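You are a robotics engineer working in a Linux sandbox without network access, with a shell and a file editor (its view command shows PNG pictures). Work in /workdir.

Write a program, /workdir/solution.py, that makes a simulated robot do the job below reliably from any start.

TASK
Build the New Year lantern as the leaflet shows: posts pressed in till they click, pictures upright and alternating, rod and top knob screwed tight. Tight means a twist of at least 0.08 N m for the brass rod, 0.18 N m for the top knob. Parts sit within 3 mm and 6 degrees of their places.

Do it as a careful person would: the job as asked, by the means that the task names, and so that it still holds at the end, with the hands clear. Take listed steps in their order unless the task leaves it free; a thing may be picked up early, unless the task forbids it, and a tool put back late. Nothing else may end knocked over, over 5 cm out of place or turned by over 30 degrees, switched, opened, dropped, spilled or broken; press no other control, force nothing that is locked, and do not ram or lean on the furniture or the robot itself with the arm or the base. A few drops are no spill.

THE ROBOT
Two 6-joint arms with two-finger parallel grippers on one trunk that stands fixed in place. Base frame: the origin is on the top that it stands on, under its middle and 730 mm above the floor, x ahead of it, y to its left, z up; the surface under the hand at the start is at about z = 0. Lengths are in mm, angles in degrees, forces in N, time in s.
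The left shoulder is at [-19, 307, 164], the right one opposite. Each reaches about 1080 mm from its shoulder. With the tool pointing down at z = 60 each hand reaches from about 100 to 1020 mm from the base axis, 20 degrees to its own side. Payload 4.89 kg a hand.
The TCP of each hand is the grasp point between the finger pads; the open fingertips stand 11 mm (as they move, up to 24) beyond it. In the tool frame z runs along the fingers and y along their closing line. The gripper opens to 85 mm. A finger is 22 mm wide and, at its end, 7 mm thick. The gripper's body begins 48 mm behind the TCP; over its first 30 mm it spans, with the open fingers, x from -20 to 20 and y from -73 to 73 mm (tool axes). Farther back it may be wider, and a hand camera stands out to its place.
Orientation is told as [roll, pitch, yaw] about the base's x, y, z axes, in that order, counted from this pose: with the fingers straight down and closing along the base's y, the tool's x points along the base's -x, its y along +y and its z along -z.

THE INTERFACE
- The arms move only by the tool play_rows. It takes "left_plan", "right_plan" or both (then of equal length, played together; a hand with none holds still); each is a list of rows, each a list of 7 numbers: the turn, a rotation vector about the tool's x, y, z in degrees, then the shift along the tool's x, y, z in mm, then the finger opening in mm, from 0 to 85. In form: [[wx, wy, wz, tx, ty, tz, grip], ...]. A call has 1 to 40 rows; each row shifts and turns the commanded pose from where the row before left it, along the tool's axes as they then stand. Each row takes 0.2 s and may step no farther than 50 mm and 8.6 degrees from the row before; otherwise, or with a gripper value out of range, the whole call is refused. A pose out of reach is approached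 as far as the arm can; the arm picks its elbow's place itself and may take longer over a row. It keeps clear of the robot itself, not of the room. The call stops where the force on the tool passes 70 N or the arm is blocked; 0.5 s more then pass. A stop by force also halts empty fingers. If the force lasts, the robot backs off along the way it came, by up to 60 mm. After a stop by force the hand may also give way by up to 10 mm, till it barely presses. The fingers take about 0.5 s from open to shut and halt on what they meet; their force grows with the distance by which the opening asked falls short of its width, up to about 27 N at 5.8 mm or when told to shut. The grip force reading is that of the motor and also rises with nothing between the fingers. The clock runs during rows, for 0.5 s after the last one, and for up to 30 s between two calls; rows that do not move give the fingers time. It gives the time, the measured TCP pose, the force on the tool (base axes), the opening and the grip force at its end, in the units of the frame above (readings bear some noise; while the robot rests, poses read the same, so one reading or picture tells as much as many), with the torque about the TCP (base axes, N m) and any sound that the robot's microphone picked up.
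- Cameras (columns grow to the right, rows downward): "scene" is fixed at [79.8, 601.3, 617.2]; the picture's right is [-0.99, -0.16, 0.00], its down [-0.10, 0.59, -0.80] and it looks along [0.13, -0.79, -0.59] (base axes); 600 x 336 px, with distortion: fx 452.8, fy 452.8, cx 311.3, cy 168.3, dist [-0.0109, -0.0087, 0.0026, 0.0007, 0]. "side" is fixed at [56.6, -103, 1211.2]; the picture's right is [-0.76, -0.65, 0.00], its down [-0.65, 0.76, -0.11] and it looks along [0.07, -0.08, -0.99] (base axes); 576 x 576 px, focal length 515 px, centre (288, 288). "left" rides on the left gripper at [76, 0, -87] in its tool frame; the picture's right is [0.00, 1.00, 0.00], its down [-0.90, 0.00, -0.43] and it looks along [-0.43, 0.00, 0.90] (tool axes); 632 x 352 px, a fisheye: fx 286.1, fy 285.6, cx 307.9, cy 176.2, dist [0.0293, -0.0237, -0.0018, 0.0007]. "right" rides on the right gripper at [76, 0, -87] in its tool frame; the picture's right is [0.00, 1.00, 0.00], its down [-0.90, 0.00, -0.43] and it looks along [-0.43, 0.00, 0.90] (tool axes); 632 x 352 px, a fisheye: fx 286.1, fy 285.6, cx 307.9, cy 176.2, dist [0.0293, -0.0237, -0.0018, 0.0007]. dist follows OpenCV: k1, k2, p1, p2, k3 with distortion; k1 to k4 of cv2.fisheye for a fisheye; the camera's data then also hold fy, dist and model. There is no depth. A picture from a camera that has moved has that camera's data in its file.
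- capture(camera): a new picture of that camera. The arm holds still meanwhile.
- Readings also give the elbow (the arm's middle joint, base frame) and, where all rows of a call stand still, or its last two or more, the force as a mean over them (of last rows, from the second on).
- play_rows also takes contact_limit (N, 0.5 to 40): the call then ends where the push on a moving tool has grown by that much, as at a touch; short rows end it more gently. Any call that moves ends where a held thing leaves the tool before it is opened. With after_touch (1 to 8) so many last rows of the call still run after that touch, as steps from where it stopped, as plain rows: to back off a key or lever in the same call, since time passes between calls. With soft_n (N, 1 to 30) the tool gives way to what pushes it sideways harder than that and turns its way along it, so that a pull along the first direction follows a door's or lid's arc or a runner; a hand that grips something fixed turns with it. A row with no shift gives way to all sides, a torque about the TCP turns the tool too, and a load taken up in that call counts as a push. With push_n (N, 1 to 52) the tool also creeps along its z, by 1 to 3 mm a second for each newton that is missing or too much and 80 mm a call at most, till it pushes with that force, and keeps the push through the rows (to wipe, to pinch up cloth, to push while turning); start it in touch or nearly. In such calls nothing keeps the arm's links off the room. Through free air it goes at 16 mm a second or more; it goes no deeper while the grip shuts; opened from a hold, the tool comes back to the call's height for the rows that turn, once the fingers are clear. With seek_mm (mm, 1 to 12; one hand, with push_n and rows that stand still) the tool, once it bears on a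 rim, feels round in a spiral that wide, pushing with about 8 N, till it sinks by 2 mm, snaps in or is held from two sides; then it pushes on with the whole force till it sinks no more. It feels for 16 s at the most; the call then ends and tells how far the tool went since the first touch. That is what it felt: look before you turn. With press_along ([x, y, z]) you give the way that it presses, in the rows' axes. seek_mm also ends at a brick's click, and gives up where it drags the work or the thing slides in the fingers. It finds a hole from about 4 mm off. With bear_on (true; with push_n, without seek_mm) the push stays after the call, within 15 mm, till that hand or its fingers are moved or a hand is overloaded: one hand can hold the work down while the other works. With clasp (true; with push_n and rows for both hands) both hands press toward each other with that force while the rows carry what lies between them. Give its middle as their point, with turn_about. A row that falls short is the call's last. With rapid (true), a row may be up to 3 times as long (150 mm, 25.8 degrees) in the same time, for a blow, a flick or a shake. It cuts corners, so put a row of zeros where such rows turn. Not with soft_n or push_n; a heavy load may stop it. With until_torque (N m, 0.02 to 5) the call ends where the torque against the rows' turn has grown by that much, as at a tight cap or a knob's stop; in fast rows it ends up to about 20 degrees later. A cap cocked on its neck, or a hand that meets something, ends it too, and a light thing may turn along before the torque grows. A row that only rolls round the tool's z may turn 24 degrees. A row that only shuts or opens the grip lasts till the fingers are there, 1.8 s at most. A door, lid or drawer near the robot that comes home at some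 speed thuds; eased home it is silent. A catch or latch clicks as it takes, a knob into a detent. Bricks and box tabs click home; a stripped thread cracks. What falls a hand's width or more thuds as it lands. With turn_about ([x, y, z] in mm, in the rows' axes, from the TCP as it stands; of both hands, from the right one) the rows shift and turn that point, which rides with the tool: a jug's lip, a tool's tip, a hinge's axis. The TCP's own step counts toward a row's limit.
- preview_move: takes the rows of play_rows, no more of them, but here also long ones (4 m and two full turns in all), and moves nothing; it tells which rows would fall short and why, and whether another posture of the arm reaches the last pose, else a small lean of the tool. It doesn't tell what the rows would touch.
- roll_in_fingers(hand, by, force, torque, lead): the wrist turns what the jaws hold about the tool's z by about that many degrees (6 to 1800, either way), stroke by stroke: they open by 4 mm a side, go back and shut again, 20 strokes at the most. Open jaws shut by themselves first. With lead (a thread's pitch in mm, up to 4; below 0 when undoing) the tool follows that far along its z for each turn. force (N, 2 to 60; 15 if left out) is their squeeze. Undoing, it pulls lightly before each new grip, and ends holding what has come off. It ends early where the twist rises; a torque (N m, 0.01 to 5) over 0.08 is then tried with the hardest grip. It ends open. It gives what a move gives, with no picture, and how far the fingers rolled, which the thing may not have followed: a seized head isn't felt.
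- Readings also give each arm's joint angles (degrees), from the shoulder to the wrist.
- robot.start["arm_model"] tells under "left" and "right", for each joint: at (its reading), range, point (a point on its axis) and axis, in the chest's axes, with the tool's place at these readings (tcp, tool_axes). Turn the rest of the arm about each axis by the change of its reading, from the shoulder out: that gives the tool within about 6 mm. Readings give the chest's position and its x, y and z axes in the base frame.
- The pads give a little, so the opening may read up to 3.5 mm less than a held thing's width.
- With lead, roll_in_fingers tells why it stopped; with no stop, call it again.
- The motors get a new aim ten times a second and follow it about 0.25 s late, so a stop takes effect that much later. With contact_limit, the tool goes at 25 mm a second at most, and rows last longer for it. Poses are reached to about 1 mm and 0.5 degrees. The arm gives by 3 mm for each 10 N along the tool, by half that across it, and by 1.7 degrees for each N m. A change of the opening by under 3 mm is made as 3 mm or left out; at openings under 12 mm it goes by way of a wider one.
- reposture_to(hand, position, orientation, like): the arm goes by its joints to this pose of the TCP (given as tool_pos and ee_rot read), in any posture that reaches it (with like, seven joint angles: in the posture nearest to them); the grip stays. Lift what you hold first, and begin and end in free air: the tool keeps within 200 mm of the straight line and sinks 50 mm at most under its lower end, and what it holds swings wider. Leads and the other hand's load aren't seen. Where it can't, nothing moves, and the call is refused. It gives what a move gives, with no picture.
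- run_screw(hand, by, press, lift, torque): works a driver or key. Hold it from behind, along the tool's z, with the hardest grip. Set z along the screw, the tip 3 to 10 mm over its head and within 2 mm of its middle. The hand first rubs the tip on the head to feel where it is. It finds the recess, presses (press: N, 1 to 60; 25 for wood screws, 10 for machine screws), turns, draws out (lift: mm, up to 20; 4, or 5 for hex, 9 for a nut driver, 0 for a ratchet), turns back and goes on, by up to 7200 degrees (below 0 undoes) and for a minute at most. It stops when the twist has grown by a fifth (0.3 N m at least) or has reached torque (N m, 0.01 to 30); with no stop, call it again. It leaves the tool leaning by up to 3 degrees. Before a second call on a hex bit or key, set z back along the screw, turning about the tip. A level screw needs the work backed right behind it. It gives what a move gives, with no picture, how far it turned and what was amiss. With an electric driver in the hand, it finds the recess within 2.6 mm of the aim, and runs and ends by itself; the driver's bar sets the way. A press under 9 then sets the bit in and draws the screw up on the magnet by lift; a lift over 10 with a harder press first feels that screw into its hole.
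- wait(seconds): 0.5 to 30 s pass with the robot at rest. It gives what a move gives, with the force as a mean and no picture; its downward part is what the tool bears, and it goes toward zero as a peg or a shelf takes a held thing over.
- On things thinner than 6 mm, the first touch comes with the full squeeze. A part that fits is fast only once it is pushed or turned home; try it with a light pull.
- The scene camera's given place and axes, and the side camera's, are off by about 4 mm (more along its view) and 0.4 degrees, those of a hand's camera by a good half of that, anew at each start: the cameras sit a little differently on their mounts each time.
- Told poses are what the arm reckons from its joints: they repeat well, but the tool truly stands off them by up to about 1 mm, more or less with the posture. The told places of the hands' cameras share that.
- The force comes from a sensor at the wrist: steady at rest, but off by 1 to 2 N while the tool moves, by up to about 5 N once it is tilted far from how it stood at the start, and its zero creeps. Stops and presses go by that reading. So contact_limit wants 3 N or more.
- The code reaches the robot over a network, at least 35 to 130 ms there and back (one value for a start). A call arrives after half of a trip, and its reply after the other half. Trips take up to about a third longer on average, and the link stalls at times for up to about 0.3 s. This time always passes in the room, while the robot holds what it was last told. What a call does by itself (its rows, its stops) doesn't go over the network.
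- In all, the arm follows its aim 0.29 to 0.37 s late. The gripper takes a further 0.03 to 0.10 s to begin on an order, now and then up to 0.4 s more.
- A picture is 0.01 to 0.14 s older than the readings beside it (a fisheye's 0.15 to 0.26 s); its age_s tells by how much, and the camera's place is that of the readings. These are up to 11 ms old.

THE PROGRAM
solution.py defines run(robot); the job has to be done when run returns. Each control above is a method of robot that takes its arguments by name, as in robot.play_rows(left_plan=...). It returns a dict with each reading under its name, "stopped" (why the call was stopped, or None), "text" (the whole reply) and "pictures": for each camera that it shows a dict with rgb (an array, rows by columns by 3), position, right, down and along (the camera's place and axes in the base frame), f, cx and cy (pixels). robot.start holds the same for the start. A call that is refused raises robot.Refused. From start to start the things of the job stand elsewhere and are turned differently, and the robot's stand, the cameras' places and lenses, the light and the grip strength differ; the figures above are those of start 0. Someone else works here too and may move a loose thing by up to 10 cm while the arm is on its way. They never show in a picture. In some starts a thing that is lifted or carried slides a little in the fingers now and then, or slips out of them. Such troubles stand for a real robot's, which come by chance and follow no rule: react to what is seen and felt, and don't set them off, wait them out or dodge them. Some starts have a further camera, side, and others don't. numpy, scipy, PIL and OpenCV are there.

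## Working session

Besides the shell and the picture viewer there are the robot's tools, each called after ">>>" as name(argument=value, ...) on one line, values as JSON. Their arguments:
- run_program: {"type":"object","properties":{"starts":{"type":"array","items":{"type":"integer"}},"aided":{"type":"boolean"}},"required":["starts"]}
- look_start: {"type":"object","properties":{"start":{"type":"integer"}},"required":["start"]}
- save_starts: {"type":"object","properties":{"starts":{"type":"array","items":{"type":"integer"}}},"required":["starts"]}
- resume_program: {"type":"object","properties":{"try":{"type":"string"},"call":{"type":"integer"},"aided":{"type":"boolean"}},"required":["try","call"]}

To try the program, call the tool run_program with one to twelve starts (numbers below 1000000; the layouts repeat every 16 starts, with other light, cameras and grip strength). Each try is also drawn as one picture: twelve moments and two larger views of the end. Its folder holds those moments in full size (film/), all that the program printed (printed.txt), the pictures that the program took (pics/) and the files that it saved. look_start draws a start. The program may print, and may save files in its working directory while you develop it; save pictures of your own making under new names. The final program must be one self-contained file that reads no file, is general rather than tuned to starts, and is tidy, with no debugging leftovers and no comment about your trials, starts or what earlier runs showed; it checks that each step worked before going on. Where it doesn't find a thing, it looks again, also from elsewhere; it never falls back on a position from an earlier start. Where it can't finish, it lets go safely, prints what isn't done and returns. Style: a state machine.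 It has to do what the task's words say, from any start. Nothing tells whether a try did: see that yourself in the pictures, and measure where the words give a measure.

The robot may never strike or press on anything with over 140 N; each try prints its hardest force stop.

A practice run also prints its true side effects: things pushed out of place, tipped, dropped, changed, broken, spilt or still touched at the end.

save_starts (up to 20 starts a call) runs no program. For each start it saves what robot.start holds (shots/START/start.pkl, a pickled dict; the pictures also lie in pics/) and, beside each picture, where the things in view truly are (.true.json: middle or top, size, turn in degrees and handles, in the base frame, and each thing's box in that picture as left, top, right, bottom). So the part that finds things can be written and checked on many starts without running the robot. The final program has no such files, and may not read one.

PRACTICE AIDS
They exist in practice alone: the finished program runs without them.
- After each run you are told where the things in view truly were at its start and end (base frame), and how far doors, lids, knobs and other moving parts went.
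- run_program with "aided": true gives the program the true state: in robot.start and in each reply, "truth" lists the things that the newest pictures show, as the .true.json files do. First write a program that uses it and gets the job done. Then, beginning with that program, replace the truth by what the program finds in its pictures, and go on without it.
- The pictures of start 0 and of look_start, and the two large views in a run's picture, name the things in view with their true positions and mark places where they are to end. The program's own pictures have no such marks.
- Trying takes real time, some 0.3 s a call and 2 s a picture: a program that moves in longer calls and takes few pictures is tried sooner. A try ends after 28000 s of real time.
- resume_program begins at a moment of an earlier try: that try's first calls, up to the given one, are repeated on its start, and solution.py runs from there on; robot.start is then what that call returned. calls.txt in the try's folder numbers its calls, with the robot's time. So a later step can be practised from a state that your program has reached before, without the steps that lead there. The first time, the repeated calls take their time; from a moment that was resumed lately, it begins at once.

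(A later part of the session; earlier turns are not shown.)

>>> run_program(starts=[109,111,112,113,114,115,116,117,118,119,120,121], aided=true)

```text
start 109: the program ran to its end; ended at 1589 s after 492 calls; force stops 1, the hardest at 70 N; side effects: none; picture: runs/040_start109/film.png
truly, at the start (base frame, mm): lantern base middle [320.0, -465.0, 19.0], turned -12.0 degrees; light ring middle [100.0, -815.0, 10.0], turned 152.0 degrees; shade tube middle [67.0, -210.0, 35.0], turned -100.0 degrees; lantern crown middle [499.0, -240.0, 5.0], turned -8.0 degrees; blossom pane middle [225.0, -130.0, 69.0], turned 0.0 degrees; blossom pane middle [225.0, -166.0, 69.0], turned 0.0 degrees; blossom pane middle [225.0, -202.0, 69.0], turned 0.0 degrees; bamboo pane middle [225.0, -238.0, 69.0], turned 0.0 degrees; bamboo pane middle [225.0, -274.0, 69.0], turned 0.0 degrees; bamboo pane middle [225.0, -310.0, 69.0], turned 0.0 degrees; lantern roof middle [443.0, -690.0, 28.0], turned -92.0 degrees; jade ring middle [89.0, -684.0, 5.0], turned -33.0 degrees; brass rod middle [244.0, -779.0, 92.0], turned 176.0 degrees; lantern post middle [231.0, -656.0, 69.0], turned 176.0 degrees; lantern post middle [228.0, -695.0, 69.0], turned 176.0 degrees; lantern post middle [225.0, -735.0, 69.0], turned 176.0 degrees
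truly, at the end (base frame, mm): lantern base middle [431.0, -467.0, 19.0], turned -136.0 degrees; light ring middle [431.0, -466.0, 36.0], turned -174.0 degrees; shade tube middle [431.0, -466.0, 71.0], turned -146.0 degrees; lantern crown middle [431.0, -467.0, 121.0], turned 44.0 degrees; blossom pane middle [449.0, -409.0, 77.0], turned -16.0 degrees; blossom pane middle [373.0, -482.0, 77.0], turned -76.0 degrees; blossom pane middle [473.0, -511.0, 77.0], turned -136.0 degrees; bamboo pane middle [390.0, -423.0, 77.0], turned 44.0 degrees; bamboo pane middle [415.0, -525.0, 77.0], turned -16.0 degrees; bamboo pane middle [490.0, -452.0, 77.0], turned 104.0 degrees; lantern roof middle [431.0, -468.0, 154.0], turned 164.0 degrees; jade ring middle [432.0, -467.0, 187.0], turned -63.0 degrees; brass rod middle [431.0, -467.0, 114.0], turned 156.0 degrees; lantern post middle [498.0, -486.0, 74.0], turned 120.0 degrees; lantern post middle [448.0, -535.0, 74.0], turned 73.0 degrees; lantern post middle [482.0, -419.0, 74.0], turned 90.0 degrees
Trouble: the light ring slipped out of the fingers.
Trouble: the light ring is not between the fingers.
Trouble: the top knob slipped out of the fingers.
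The lantern is built.

start 111: the program ran to its end; ended at 1388 s after 417 calls; force stops 0; side effects: none; picture: runs/040_start111/film.png
truly, at the start (base frame, mm): lantern base middle [405.0, -464.0, 19.0], turned 155.0 degrees; light ring middle [506.0, -870.0, 10.0], turned -63.0 degrees; shade tube middle [286.0, -74.0, 35.0], turned -109.0 degrees; lantern crown middle [442.0, -239.0, 5.0], turned -88.0 degrees; blossom pane middle [181.0, -135.0, 69.0], turned 5.0 degrees; blossom pane middle [184.0, -171.0, 69.0], turned 5.0 degrees; blossom pane middle [188.0, -207.0, 69.0], turned 5.0 degrees; bamboo pane middle [191.0, -242.0, 69.0], turned 5.0 degrees; bamboo pane middle [194.0, -278.0, 69.0], turned 5.0 degrees; bamboo pane middle [197.0, -314.0, 69.0], turned 5.0 degrees; lantern roof middle [421.0, -707.0, 28.0], turned -91.0 degrees; jade ring middle [351.0, -909.0, 5.0], turned 136.0 degrees; brass rod middle [148.0, -732.0, 92.0], turned 150.0 degrees; lantern post middle [190.0, -615.0, 69.0], turned 150.0 degrees; lantern post middle [170.0, -650.0, 69.0], turned 150.0 degrees; lantern post middle [150.0, -685.0, 69.0], turned 150.0 degrees
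truly, at the end (base frame, mm): lantern base middle [404.0, -462.0, 19.0], turned 153.0 degrees; light ring middle [404.0, -461.0, 36.0], turned 31.0 degrees; lantern crown middle [404.0, -462.0, 121.0], turned 93.0 degrees; blossom pane middle [431.0, -408.0, 77.0], turned 153.0 degrees; blossom pane middle [344.0, -465.0, 77.0], turned -87.0 degrees; blossom pane middle [438.0, -512.0, 77.0], turned -147.0 degrees; bamboo pane middle [377.0, -516.0, 77.0], turned 153.0 degrees; bamboo pane middle [371.0, -411.0, 77.0], turned 33.0 degrees; bamboo pane middle [465.0, -459.0, 77.0], turned -87.0 degrees; lantern roof middle [404.0, -462.0, 154.0], turned -147.0 degrees; jade ring middle [404.0, -462.0, 187.0], turned 109.0 degrees; brass rod middle [404.0, -462.0, 114.0], turned 159.0 degrees; lantern post middle [467.0, -493.0, 74.0], turned 124.0 degrees; lantern post middle [342.0, -430.0, 74.0], turned 77.0 degrees; lantern post middle [463.0, -423.0, 74.0], turned 94.0 degrees; lantern post middle [346.0, -500.0, 74.0], turned 152.0 degrees
The lantern is built.

start 112: the program ran to its end; ended at 1524 s after 451 calls; force stops 0; side effects: none; picture: runs/040_start112/film.png
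truly, at the start (base frame, mm): lantern base middle [122.0, -184.0, 19.0], turned -47.0 degrees; light ring middle [448.0, -590.0, 10.0], turned -169.0 degrees; shade tube middle [398.0, 117.0, 35.0], turned -174.0 degrees; lantern crown middle [388.0, -148.0, 5.0], turned -35.0 degrees; blossom pane middle [166.0, 166.0, 69.0], turned 34.0 degrees; blossom pane middle [186.0, 136.0, 69.0], turned 34.0 degrees; blossom pane middle [207.0, 106.0, 69.0], turned 34.0 degrees; bamboo pane middle [227.0, 77.0, 69.0], turned 34.0 degrees; bamboo pane middle [248.0, 47.0, 69.0], turned 34.0 degrees; bamboo pane middle [268.0, 17.0, 69.0], turned 34.0 degrees; lantern roof middle [417.0, -399.0, 28.0], turned -89.0 degrees; jade ring middle [210.0, -594.0, 5.0], turned -27.0 degrees; brass rod middle [247.0, -509.0, 92.0], turned 172.0 degrees; lantern post middle [242.0, -385.0, 69.0], turned 172.0 degrees; lantern post middle [237.0, -425.0, 69.0], turned 172.0 degrees; lantern post middle [231.0, -464.0, 69.0], turned 172.0 degrees
truly, at the end (base frame, mm): lantern base middle [600.0, -527.0, 19.0], turned 73.0 degrees; light ring middle [600.0, -527.0, 36.0], turned 159.0 degrees; shade tube middle [599.0, -527.0, 71.0], turned 48.0 degrees; lantern crown middle [599.0, -527.0, 121.0], turned 133.0 degrees; blossom pane middle [542.0, -509.0, 77.0], turned -107.0 degrees; blossom pane middle [644.0, -485.0, 77.0], turned 133.0 degrees; blossom pane middle [613.0, -586.0, 77.0], turned 13.0 degrees; bamboo pane middle [555.0, -569.0, 77.0], turned -47.0 degrees; bamboo pane middle [586.0, -468.0, 77.0], turned 13.0 degrees; bamboo pane middle [657.0, -545.0, 77.0], turned -107.0 degrees; lantern roof middle [599.0, -527.0, 154.0], turned -167.0 degrees; jade ring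 middle [599.0, -527.0, 187.0], turned -119.0 degrees; brass rod middle [600.0, -527.0, 114.0], turned 141.0 degrees; lantern post middle [668.0, -511.0, 74.0], turned -93.0 degrees; lantern post middle [620.0, -460.0, 74.0], turned 13.0 degrees; lantern post middle [647.0, -578.0, 74.0], turned 134.0 degrees
The lantern is built.

start 113: the program ran to its end; ended at 1903 s after 667 calls; force stops 0; side effects: none; picture: runs/040_start113/film.png
truly, at the start (base frame, mm): lantern base middle [378.0, -373.0, 19.0], turned 102.0 degrees; light ring middle [361.0, -788.0, 10.0], turned -98.0 degrees; shade tube middle [191.0, -41.0, 35.0], turned 0.0 degrees; lantern crown middle [405.0, 0.0, 5.0], turned -49.0 degrees; blossom pane middle [150.0, -109.0, 69.0], turned 1.0 degrees; blossom pane middle [150.0, -145.0, 69.0], turned 1.0 degrees; blossom pane middle [151.0, -181.0, 69.0], turned 1.0 degrees; bamboo pane middle [151.0, -217.0, 69.0], turned 1.0 degrees; bamboo pane middle [153.0, -251.0, 69.0], turned 1.0 degrees; bamboo pane middle [236.0, -290.0, 29.0], turned -180.0 degrees; lantern roof middle [428.0, -627.0, 28.0], turned -89.0 degrees; jade ring middle [112.0, -766.0, 5.0], turned -8.0 degrees; brass rod middle [172.0, -697.0, 92.0], turned 168.0 degrees; lantern post middle [174.0, -573.0, 69.0], turned 168.0 degrees; lantern post middle [166.0, -612.0, 69.0], turned 168.0 degrees; lantern post middle [158.0, -652.0, 69.0], turned 168.0 degrees
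truly, at the end (base frame, mm): lantern base middle [427.0, -398.0, 19.0], turned 40.0 degrees; light ring middle [427.0, -397.0, 36.0], turned -28.0 degrees; shade tube middle [428.0, -398.0, 71.0], turned -95.0 degrees; lantern crown middle [428.0, -398.0, 121.0], turned 100.0 degrees; blossom pane middle [388.0, -352.0, 77.0], turned 40.0 degrees; blossom pane middle [407.0, -455.0, 77.0], turned -20.0 degrees; blossom pane middle [487.0, -387.0, 77.0], turned 100.0 degrees; bamboo pane middle [467.0, -444.0, 77.0], turned 40.0 degrees; bamboo pane middle [368.0, -408.0, 77.0], turned -80.0 degrees; bamboo pane middle [448.0, -341.0, 77.0], turned 160.0 degrees; lantern roof middle [428.0, -398.0, 154.0], turned -140.0 degrees; jade ring middle [427.0, -398.0, 187.0], turned -30.0 degrees; brass rod middle [427.0, -398.0, 114.0], turned 168.0 degrees; lantern post middle [493.0, -422.0, 74.0], turned 10.0 degrees; lantern post middle [439.0, -467.0, 74.0], turned 70.0 degrees; lantern post middle [481.0, -353.0, 74.0], turned 97.0 degrees
Trouble: the base is not where it was.
Trouble: the bamboo pane is not where it was.
Trouble: the bamboo pane does not go in.
Trouble: the bamboo pane does not go in.
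The lantern is built.

start 114: the program ran to its end; ended at 1416 s after 420 calls; force stops 0; side effects: none; picture: runs/040_start114/film.png
truly, at the start (base frame, mm): lantern base middle [359.0, -442.0, 19.0], turned -12.0 degrees; light ring middle [366.0, -871.0, 10.0], turned 89.0 degrees; shade tube middle [145.0, -237.0, 35.0], turned 46.0 degrees; lantern crown middle [475.0, -148.0, 5.0], turned -7.0 degrees; blossom pane middle [271.0, -91.0, 69.0], turned 3.0 degrees; blossom pane middle [273.0, -127.0, 69.0], turned 3.0 degrees; blossom pane middle [274.0, -162.0, 69.0], turned 3.0 degrees; bamboo pane middle [276.0, -198.0, 69.0], turned 3.0 degrees; bamboo pane middle [277.0, -234.0, 69.0], turned 3.0 degrees; bamboo pane middle [279.0, -270.0, 69.0], turned 3.0 degrees; lantern roof middle [415.0, -657.0, 28.0], turned -180.0 degrees; jade ring middle [159.0, -602.0, 5.0], turned -76.0 degrees; brass rod middle [243.0, -752.0, 92.0], turned 180.0 degrees; lantern post middle [222.0, -630.0, 69.0], turned 180.0 degrees; lantern post middle [222.0, -670.0, 69.0], turned 180.0 degrees; lantern post middle [221.0, -710.0, 69.0], turned 180.0 degrees
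truly, at the end (base frame, mm): lantern base middle [417.0, -468.0, 19.0], turned -135.0 degrees; light ring middle [417.0, -468.0, 36.0], turned -166.0 degrees; shade tube middle [416.0, -469.0, 71.0], turned -178.0 degrees; lantern crown middle [417.0, -469.0, 121.0], turned 165.0 degrees; blossom pane middle [432.0, -410.0, 77.0], turned -15.0 degrees; blossom pane middle [358.0, -484.0, 77.0], turned -75.0 degrees; blossom pane middle [460.0, -511.0, 77.0], turned 45.0 degrees; bamboo pane middle [401.0, -527.0, 77.0], turned -15.0 degrees; bamboo pane middle [374.0, -426.0, 77.0], turned 45.0 degrees; bamboo pane middle [476.0, -452.0, 77.0], turned -75.0 degrees; lantern roof middle [417.0, -468.0, 154.0], turned -15.0 degrees; jade ring middle [417.0, -468.0, 187.0], turned 133.0 degrees; brass rod middle [417.0, -468.0, 114.0], turned 161.0 degrees; lantern post middle [368.0, -518.0, 74.0], turned 166.0 degrees; lantern post middle [349.0, -451.0, 74.0], turned 59.0 degrees; lantern post middle [466.0, -419.0, 74.0], turned 90.0 degrees
Trouble: the roof is not where it was.
The lantern is built.

start 115: the program ran to its end; ended at 1541 s after 482 calls; force stops 0; side effects: none; picture: runs/040_start115/film.png
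truly, at the start (base frame, mm): lantern base middle [264.0, -413.0, 19.0], turned -171.0 degrees; light ring middle [339.0, -870.0, 10.0], turned -13.0 degrees; shade tube middle [49.0, -107.0, 35.0], turned -117.0 degrees; lantern crown middle [433.0, -149.0, 5.0], turned -24.0 degrees; blossom pane middle [189.0, -69.0, 69.0], turned 12.0 degrees; blossom pane middle [196.0, -104.0, 69.0], turned 12.0 degrees; blossom pane middle [204.0, -139.0, 69.0], turned 12.0 degrees; bamboo pane middle [212.0, -175.0, 69.0], turned 12.0 degrees; bamboo pane middle [219.0, -210.0, 69.0], turned 12.0 degrees; bamboo pane middle [227.0, -245.0, 69.0], turned 12.0 degrees; lantern roof middle [427.0, -689.0, 28.0], turned -89.0 degrees; jade ring middle [200.0, -860.0, 5.0], turned 71.0 degrees; brass rod middle [195.0, -745.0, 92.0], turned 157.0 degrees; lantern post middle [224.0, -624.0, 69.0], turned 157.0 degrees; lantern post middle [208.0, -661.0, 69.0], turned 157.0 degrees; lantern post middle [192.0, -698.0, 69.0], turned 157.0 degrees
truly, at the end (base frame, mm): lantern base middle [419.0, -360.0, 19.0], turned 31.0 degrees; light ring middle [419.0, -360.0, 36.0], turned -117.0 degrees; shade tube middle [419.0, -360.0, 71.0], turned -145.0 degrees; lantern crown middle [420.0, -360.0, 121.0], turned -29.0 degrees; blossom pane middle [448.0, -308.0, 77.0], turned -29.0 degrees; blossom pane middle [451.0, -412.0, 77.0], turned 32.0 degrees; blossom pane middle [359.0, -362.0, 77.0], turned -88.0 degrees; bamboo pane middle [390.0, -413.0, 77.0], turned -29.0 degrees; bamboo pane middle [387.0, -309.0, 77.0], turned 31.0 degrees; bamboo pane middle [480.0, -359.0, 77.0], turned 91.0 degrees; lantern roof middle [419.0, -360.0, 154.0], turned -149.0 degrees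; jade ring middle [419.0, -360.0, 187.0], turned 53.0 degrees; brass rod middle [419.0, -360.0, 114.0], turned 171.0 degrees; lantern post middle [418.0, -290.0, 74.0], turned 154.0 degrees; lantern post middle [480.0, -394.0, 74.0], turned 106.0 degrees; lantern post middle [421.0, -430.0, 74.0], turned 77.0 degrees
Trouble: the base slipped out of the fingers.
Trouble: the blossom pane slipped out of the fingers.
Trouble: the blossom pane slipped out of the fingers.
The lantern is built.

start 116: the program ran to its end; ended at 1731 s after 555 calls; force stops 0; side effects: none; picture: runs/040_start116/film.png
truly, at the start (base frame, mm): lantern base middle [254.0, -370.0, 19.0], turned 79.0 degrees; light ring middle [229.0, -815.0, 10.0], turned -167.0 degrees; shade tube middle [67.0, -286.0, 35.0], turned 54.0 degrees; lantern crown middle [374.0, -108.0, 5.0], turned 176.0 degrees; blossom pane middle [218.0, -34.0, 69.0], turned 1.0 degrees; blossom pane middle [219.0, -70.0, 69.0], turned 1.0 degrees; blossom pane middle [219.0, -106.0, 69.0], turned 1.0 degrees; bamboo pane middle [220.0, -142.0, 69.0], turned 1.0 degrees; bamboo pane middle [221.0, -178.0, 69.0], turned 1.0 degrees; bamboo pane middle [221.0, -214.0, 69.0], turned 1.0 degrees; lantern roof middle [420.0, -605.0, 28.0], turned -90.0 degrees; jade ring middle [353.0, -762.0, 5.0], turned 73.0 degrees; brass rod middle [256.0, -644.0, 92.0], turned -178.0 degrees; lantern post middle [230.0, -523.0, 69.0], turned -178.0 degrees; lantern post middle [231.0, -563.0, 69.0], turned -178.0 degrees; lantern post middle [232.0, -603.0, 69.0], turned -178.0 degrees
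truly, at the end (base frame, mm): lantern base middle [405.0, -311.0, 19.0], turned -109.0 degrees; light ring middle [405.0, -311.0, 36.0], turned 120.0 degrees; shade tube middle [405.0, -312.0, 71.0], turned -97.0 degrees; lantern crown middle [405.0, -311.0, 121.0], turned 11.0 degrees; blossom pane middle [393.0, -251.0, 77.0], turned 11.0 degrees; blossom pane middle [358.0, -350.0, 77.0], turned -49.0 degrees; blossom pane middle [462.0, -331.0, 77.0], turned 71.0 degrees; bamboo pane middle [416.0, -370.0, 77.0], turned 11.0 degrees; bamboo pane middle [450.0, -270.0, 77.0], turned -49.0 degrees; bamboo pane middle [347.0, -290.0, 77.0], turned 71.0 degrees; lantern roof middle [405.0, -311.0, 154.0], turned 130.0 degrees; jade ring middle [406.0, -310.0, 187.0], turned 63.0 degrees; brass rod middle [405.0, -311.0, 114.0], turned -173.0 degrees; lantern post middle [382.0, -377.0, 74.0], turned 86.0 degrees; lantern post middle [473.0, -297.0, 74.0], turned 86.0 degrees; lantern post middle [427.0, -244.0, 74.0], turned 114.0 degrees
Trouble: the light ring slipped out of the fingers.
Trouble: the crown cannot be reached as it seemed.
Trouble: the roof slipped out of the fingers.
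Trouble: the top knob does not come tight.
The lantern is built.

start 117: the program ran to its end; ended at 1465 s after 430 calls; force stops 0; side effects: none; picture: runs/040_start117/film.png
truly, at the start (base frame, mm): lantern base middle [294.0, -530.0, 19.0], turned -10.0 degrees; light ring middle [229.0, -952.0, 10.0], turned -7.0 degrees; shade tube middle [69.0, -171.0, 35.0], turned -102.0 degrees; lantern crown middle [507.0, -210.0, 5.0], turned -42.0 degrees; blossom pane middle [231.0, -151.0, 69.0], turned -5.0 degrees; blossom pane middle [227.0, -187.0, 69.0], turned -5.0 degrees; blossom pane middle [224.0, -223.0, 69.0], turned -5.0 degrees; bamboo pane middle [221.0, -259.0, 69.0], turned -5.0 degrees; bamboo pane middle [217.0, -295.0, 69.0], turned -5.0 degrees; bamboo pane middle [214.0, -331.0, 69.0], turned -5.0 degrees; lantern roof middle [391.0, -758.0, 28.0], turned -96.0 degrees; jade ring middle [478.0, -942.0, 5.0], turned 12.0 degrees; brass rod middle [150.0, -810.0, 92.0], turned -179.0 degrees; lantern post middle [127.0, -688.0, 69.0], turned -179.0 degrees; lantern post middle [128.0, -728.0, 69.0], turned -179.0 degrees; lantern post middle [128.0, -768.0, 69.0], turned -179.0 degrees
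truly, at the end (base frame, mm): lantern base middle [408.0, -527.0, 19.0], turned -127.0 degrees; light ring middle [408.0, -526.0, 36.0], turned 105.0 degrees; shade tube middle [408.0, -527.0, 71.0], turned -170.0 degrees; lantern crown middle [408.0, -527.0, 121.0], turned 112.0 degrees; blossom pane middle [456.0, -564.0, 77.0], turned -128.0 degrees; blossom pane middle [352.0, -550.0, 77.0], turned -68.0 degrees; blossom pane middle [416.0, -467.0, 77.0], turned -7.0 degrees; bamboo pane middle [464.0, -504.0, 77.0], turned -68.0 degrees; bamboo pane middle [401.0, -587.0, 77.0], turned -8.0 degrees; bamboo pane middle [360.0, -490.0, 77.0], turned -127.0 degrees; lantern roof middle [408.0, -528.0, 154.0], turned 172.0 degrees; jade ring middle [408.0, -528.0, 187.0], turned -26.0 degrees; brass rod middle [408.0, -527.0, 114.0], turned 152.0 degrees; lantern post middle [450.0, -471.0, 74.0], turned 173.0 degrees; lantern post middle [339.0, -518.0, 74.0], turned 38.0 degrees; lantern post middle [477.0, -536.0, 74.0], turned 53.0 degrees
Trouble: the top knob has not been seen.
The lantern is built.

start 118: the program ran to its end; ended at 1421 s after 431 calls; force stops 0; side effects: none; picture: runs/040_start118/film.png
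truly, at the start (base frame, mm): lantern base middle [308.0, -433.0, 19.0], turned 6.0 degrees; light ring middle [159.0, -917.0, 10.0], turned -95.0 degrees; shade tube middle [21.0, -292.0, 35.0], turned -141.0 degrees; lantern crown middle [421.0, -212.0, 5.0], turned 93.0 degrees; blossom pane middle [225.0, -130.0, 69.0], turned 0.0 degrees; blossom pane middle [225.0, -166.0, 69.0], turned 0.0 degrees; blossom pane middle [225.0, -202.0, 69.0], turned 0.0 degrees; bamboo pane middle [225.0, -238.0, 69.0], turned 0.0 degrees; bamboo pane middle [225.0, -274.0, 69.0], turned 0.0 degrees; bamboo pane middle [225.0, -310.0, 69.0], turned 0.0 degrees; lantern roof middle [428.0, -677.0, 28.0], turned -90.0 degrees; jade ring middle [495.0, -816.0, 5.0], turned -88.0 degrees; brass rod middle [266.0, -750.0, 92.0], turned -163.0 degrees; lantern post middle [210.0, -640.0, 69.0], turned -163.0 degrees; lantern post middle [221.0, -678.0, 69.0], turned -163.0 degrees; lantern post middle [233.0, -717.0, 69.0], turned -163.0 degrees
truly, at the end (base frame, mm): lantern base middle [429.0, -433.0, 19.0], turned -116.0 degrees; light ring middle [429.0, -434.0, 36.0], turned 59.0 degrees; shade tube middle [429.0, -433.0, 71.0], turned -136.0 degrees; lantern crown middle [429.0, -433.0, 121.0], turned -56.0 degrees; blossom pane middle [433.0, -494.0, 77.0], turned 4.0 degrees; blossom pane middle [374.0, -407.0, 77.0], turned 63.0 degrees; blossom pane middle [479.0, -399.0, 77.0], turned -56.0 degrees; bamboo pane middle [424.0, -373.0, 77.0], turned 4.0 degrees; bamboo pane middle [379.0, -468.0, 77.0], turned -56.0 degrees; bamboo pane middle [483.0, -460.0, 77.0], turned 64.0 degrees; lantern roof middle [429.0, -433.0, 154.0], turned -176.0 degrees; jade ring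 middle [429.0, -433.0, 187.0], turned -114.0 degrees; brass rod middle [429.0, -434.0, 114.0], turned 162.0 degrees; lantern post middle [499.0, -429.0, 74.0], turned 153.0 degrees; lantern post middle [390.0, -375.0, 74.0], turned 79.0 degrees; lantern post middle [468.0, -492.0, 74.0], turned 64.0 degrees
The lantern is built.

start 119: the program ran to its end; ended at 1741 s after 529 calls; force stops 0; side effects: none; picture: runs/040_start119/film.png
truly, at the start (base frame, mm): lantern base middle [162.0, -169.0, 19.0], turned 20.0 degrees; light ring middle [112.0, -548.0, 10.0], turned -140.0 degrees; shade tube middle [131.0, 196.0, 35.0], turned 132.0 degrees; lantern crown middle [420.0, -114.0, 5.0], turned 174.0 degrees; blossom pane middle [306.0, 193.0, 69.0], turned -10.0 degrees; blossom pane middle [299.0, 158.0, 69.0], turned -10.0 degrees; blossom pane middle [293.0, 122.0, 69.0], turned -10.0 degrees; bamboo pane middle [286.0, 87.0, 69.0], turned -10.0 degrees; bamboo pane middle [280.0, 51.0, 69.0], turned -10.0 degrees; bamboo pane middle [273.0, 16.0, 69.0], turned -10.0 degrees; lantern roof middle [434.0, -348.0, 28.0], turned -84.0 degrees; jade ring middle [32.0, -313.0, 5.0], turned -100.0 degrees; brass rod middle [240.0, -452.0, 92.0], turned -179.0 degrees; lantern post middle [215.0, -330.0, 69.0], turned -179.0 degrees; lantern post middle [216.0, -370.0, 69.0], turned -179.0 degrees; lantern post middle [217.0, -410.0, 69.0], turned -179.0 degrees
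truly, at the end (base frame, mm): lantern base middle [549.0, -527.0, 19.0], turned -41.0 degrees; shade tube middle [550.0, -528.0, 71.0], turned 31.0 degrees; lantern crown middle [550.0, -528.0, 121.0], turned -101.0 degrees; blossom pane middle [509.0, -573.0, 77.0], turned -41.0 degrees; blossom pane middle [530.0, -470.0, 77.0], turned 19.0 degrees; blossom pane middle [609.0, -540.0, 77.0], turned -101.0 degrees; bamboo pane middle [590.0, -482.0, 77.0], turned -41.0 degrees; bamboo pane middle [569.0, -585.0, 77.0], turned 19.0 degrees; bamboo pane middle [490.0, -516.0, 77.0], turned -101.0 degrees; lantern roof middle [550.0, -528.0, 154.0], turned -161.0 degrees; jade ring middle [549.0, -528.0, 187.0], turned 43.0 degrees; brass rod middle [549.0, -527.0, 114.0], turned 161.0 degrees; lantern post middle [536.0, -596.0, 74.0], turned 49.0 degrees; lantern post middle [602.0, -574.0, 74.0], turned 92.0 degrees; lantern post middle [563.0, -459.0, 74.0], turned 95.0 degrees; lantern post middle [616.0, -505.0, 74.0], turned 109.0 degrees
Trouble: something is in the way.
Trouble: the crown slipped out of the fingers.
Trouble: the jade ring is not where it was.
The lantern is built.

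start 120: the program ran to its end; ended at 2912 s after 1450 calls; force stops 0; side effects: none; picture: runs/040_start120/film.png
truly, at the start (base frame, mm): lantern base middle [372.0, -363.0, 19.0], turned -1.0 degrees; light ring middle [45.0, -744.0, 10.0], turned -96.0 degrees; shade tube middle [335.0, -204.0, 35.0], turned 126.0 degrees; lantern crown middle [391.0, -24.0, 5.0], turned -69.0 degrees; blossom pane middle [58.0, -113.0, 69.0], turned 35.0 degrees; blossom pane middle [79.0, -142.0, 69.0], turned 35.0 degrees; blossom pane middle [100.0, -171.0, 69.0], turned 35.0 degrees; bamboo pane middle [121.0, -201.0, 69.0], turned 35.0 degrees; bamboo pane middle [143.0, -227.0, 69.0], turned 35.0 degrees; bamboo pane middle [163.0, -259.0, 69.0], turned 35.0 degrees; lantern roof middle [380.0, -657.0, 28.0], turned -83.0 degrees; jade ring middle [393.0, -830.0, 5.0], turned 62.0 degrees; brass rod middle [192.0, -656.0, 92.0], turned 169.0 degrees; lantern post middle [193.0, -532.0, 69.0], turned 169.0 degrees; lantern post middle [186.0, -572.0, 69.0], turned 169.0 degrees; lantern post middle [178.0, -611.0, 69.0], turned 169.0 degrees
truly, at the end (base frame, mm): lantern base middle [407.0, -327.0, 19.0], turned 0.0 degrees; light ring middle [406.0, -327.0, 36.0], turned -155.0 degrees; shade tube middle [407.0, -327.0, 71.0], turned -13.0 degrees; lantern crown middle [406.0, -327.0, 121.0], turned 60.0 degrees; blossom pane middle [459.0, -297.0, 77.0], turned -60.0 degrees; blossom pane middle [354.0, -296.0, 77.0], turned -120.0 degrees; blossom pane middle [407.0, -388.0, 77.0], turned 0.0 degrees; bamboo pane middle [84.0, -119.0, 69.0], turned -151.0 degrees; bamboo pane middle [355.0, -357.0, 77.0], turned 120.0 degrees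; bamboo pane middle [407.0, -266.0, 77.0], turned 0.0 degrees; lantern roof middle [380.0, -657.0, 28.0], turned -83.0 degrees; jade ring middle [393.0, -830.0, 5.0], turned 62.0 degrees; brass rod middle [407.0, -327.0, 114.0], turned -165.0 degrees; lantern post middle [477.0, -327.0, 74.0], turned 30.0 degrees; lantern post middle [337.0, -327.0, 74.0], turned 91.0 degrees; lantern post middle [372.0, -266.0, 74.0], turned 106.0 degrees
Trouble: the bamboo pane does not seem to sit in its place.
Trouble: the bamboo pane does not go in.
Trouble: the bamboo pane does not go in.
Trouble: the bamboo pane is not where it was.
The bamboo pane was not found.
Trouble: the bamboo pane does not go in.
Trouble: the bamboo pane does not go in.
Trouble: the bamboo pane does not go in.
Trouble: the bamboo pane does not go in.
Trouble: the bamboo pane does not go in.
Trouble: the bamboo pane does not go in.
Trouble: the bamboo pane does not go in.
Trouble: the bamboo pane does not go in.
Trouble: the bamboo pane does not go in.
Not done: the bamboo pane is not in place; the roof is not in place; the jade ring is not in place; the top knob is not in place.

start 121: the program ran to its end; ended at 1611 s after 486 calls; force stops 0; side effects: none; picture: runs/040_start121/film.png
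truly, at the start (base frame, mm): lantern base middle [254.0, -373.0, 19.0], turned -163.0 degrees; light ring middle [316.0, -803.0, 10.0], turned 137.0 degrees; shade tube middle [61.0, -204.0, 35.0], turned 80.0 degrees; lantern crown middle [466.0, -4.0, 5.0], turned -95.0 degrees; blossom pane middle [205.0, -4.0, 69.0], turned 5.0 degrees; blossom pane middle [208.0, -40.0, 69.0], turned 5.0 degrees; blossom pane middle [211.0, -76.0, 69.0], turned 5.0 degrees; bamboo pane middle [214.0, -112.0, 69.0], turned 5.0 degrees; bamboo pane middle [217.0, -148.0, 69.0], turned 5.0 degrees; bamboo pane middle [220.0, -183.0, 69.0], turned 5.0 degrees; lantern roof middle [407.0, -606.0, 28.0], turned -87.0 degrees; jade ring middle [221.0, -773.0, 5.0], turned 74.0 degrees; brass rod middle [233.0, -692.0, 92.0], turned 178.0 degrees; lantern post middle [215.0, -569.0, 69.0], turned 178.0 degrees; lantern post middle [214.0, -609.0, 69.0], turned 178.0 degrees; lantern post middle [213.0, -649.0, 69.0], turned 178.0 degrees
truly, at the end (base frame, mm): lantern base middle [418.0, -228.0, 19.0], turned 72.0 degrees; light ring middle [417.0, -228.0, 36.0], turned -120.0 degrees; shade tube middle [417.0, -229.0, 71.0], turned -178.0 degrees; lantern crown middle [418.0, -228.0, 121.0], turned 72.0 degrees; blossom pane middle [432.0, -287.0, 77.0], turned 13.0 degrees; blossom pane middle [361.0, -209.0, 77.0], turned 72.0 degrees; blossom pane middle [463.0, -187.0, 77.0], turned -49.0 degrees; bamboo pane middle [406.0, -168.0, 77.0], turned 12.0 degrees; bamboo pane middle [373.0, -268.0, 77.0], turned -47.0 degrees; bamboo pane middle [476.0, -247.0, 77.0], turned -108.0 degrees; lantern roof middle [418.0, -228.0, 154.0], turned -109.0 degrees; jade ring middle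 [417.0, -228.0, 187.0], turned 85.0 degrees; brass rod middle [418.0, -228.0, 114.0], turned -157.0 degrees; lantern post middle [486.0, -213.0, 74.0], turned -138.0 degrees; lantern post middle [350.0, -243.0, 74.0], turned 117.0 degrees; lantern post middle [439.0, -161.0, 74.0], turned 117.0 degrees
Trouble: the base is not where it was.
The lantern is built.
```

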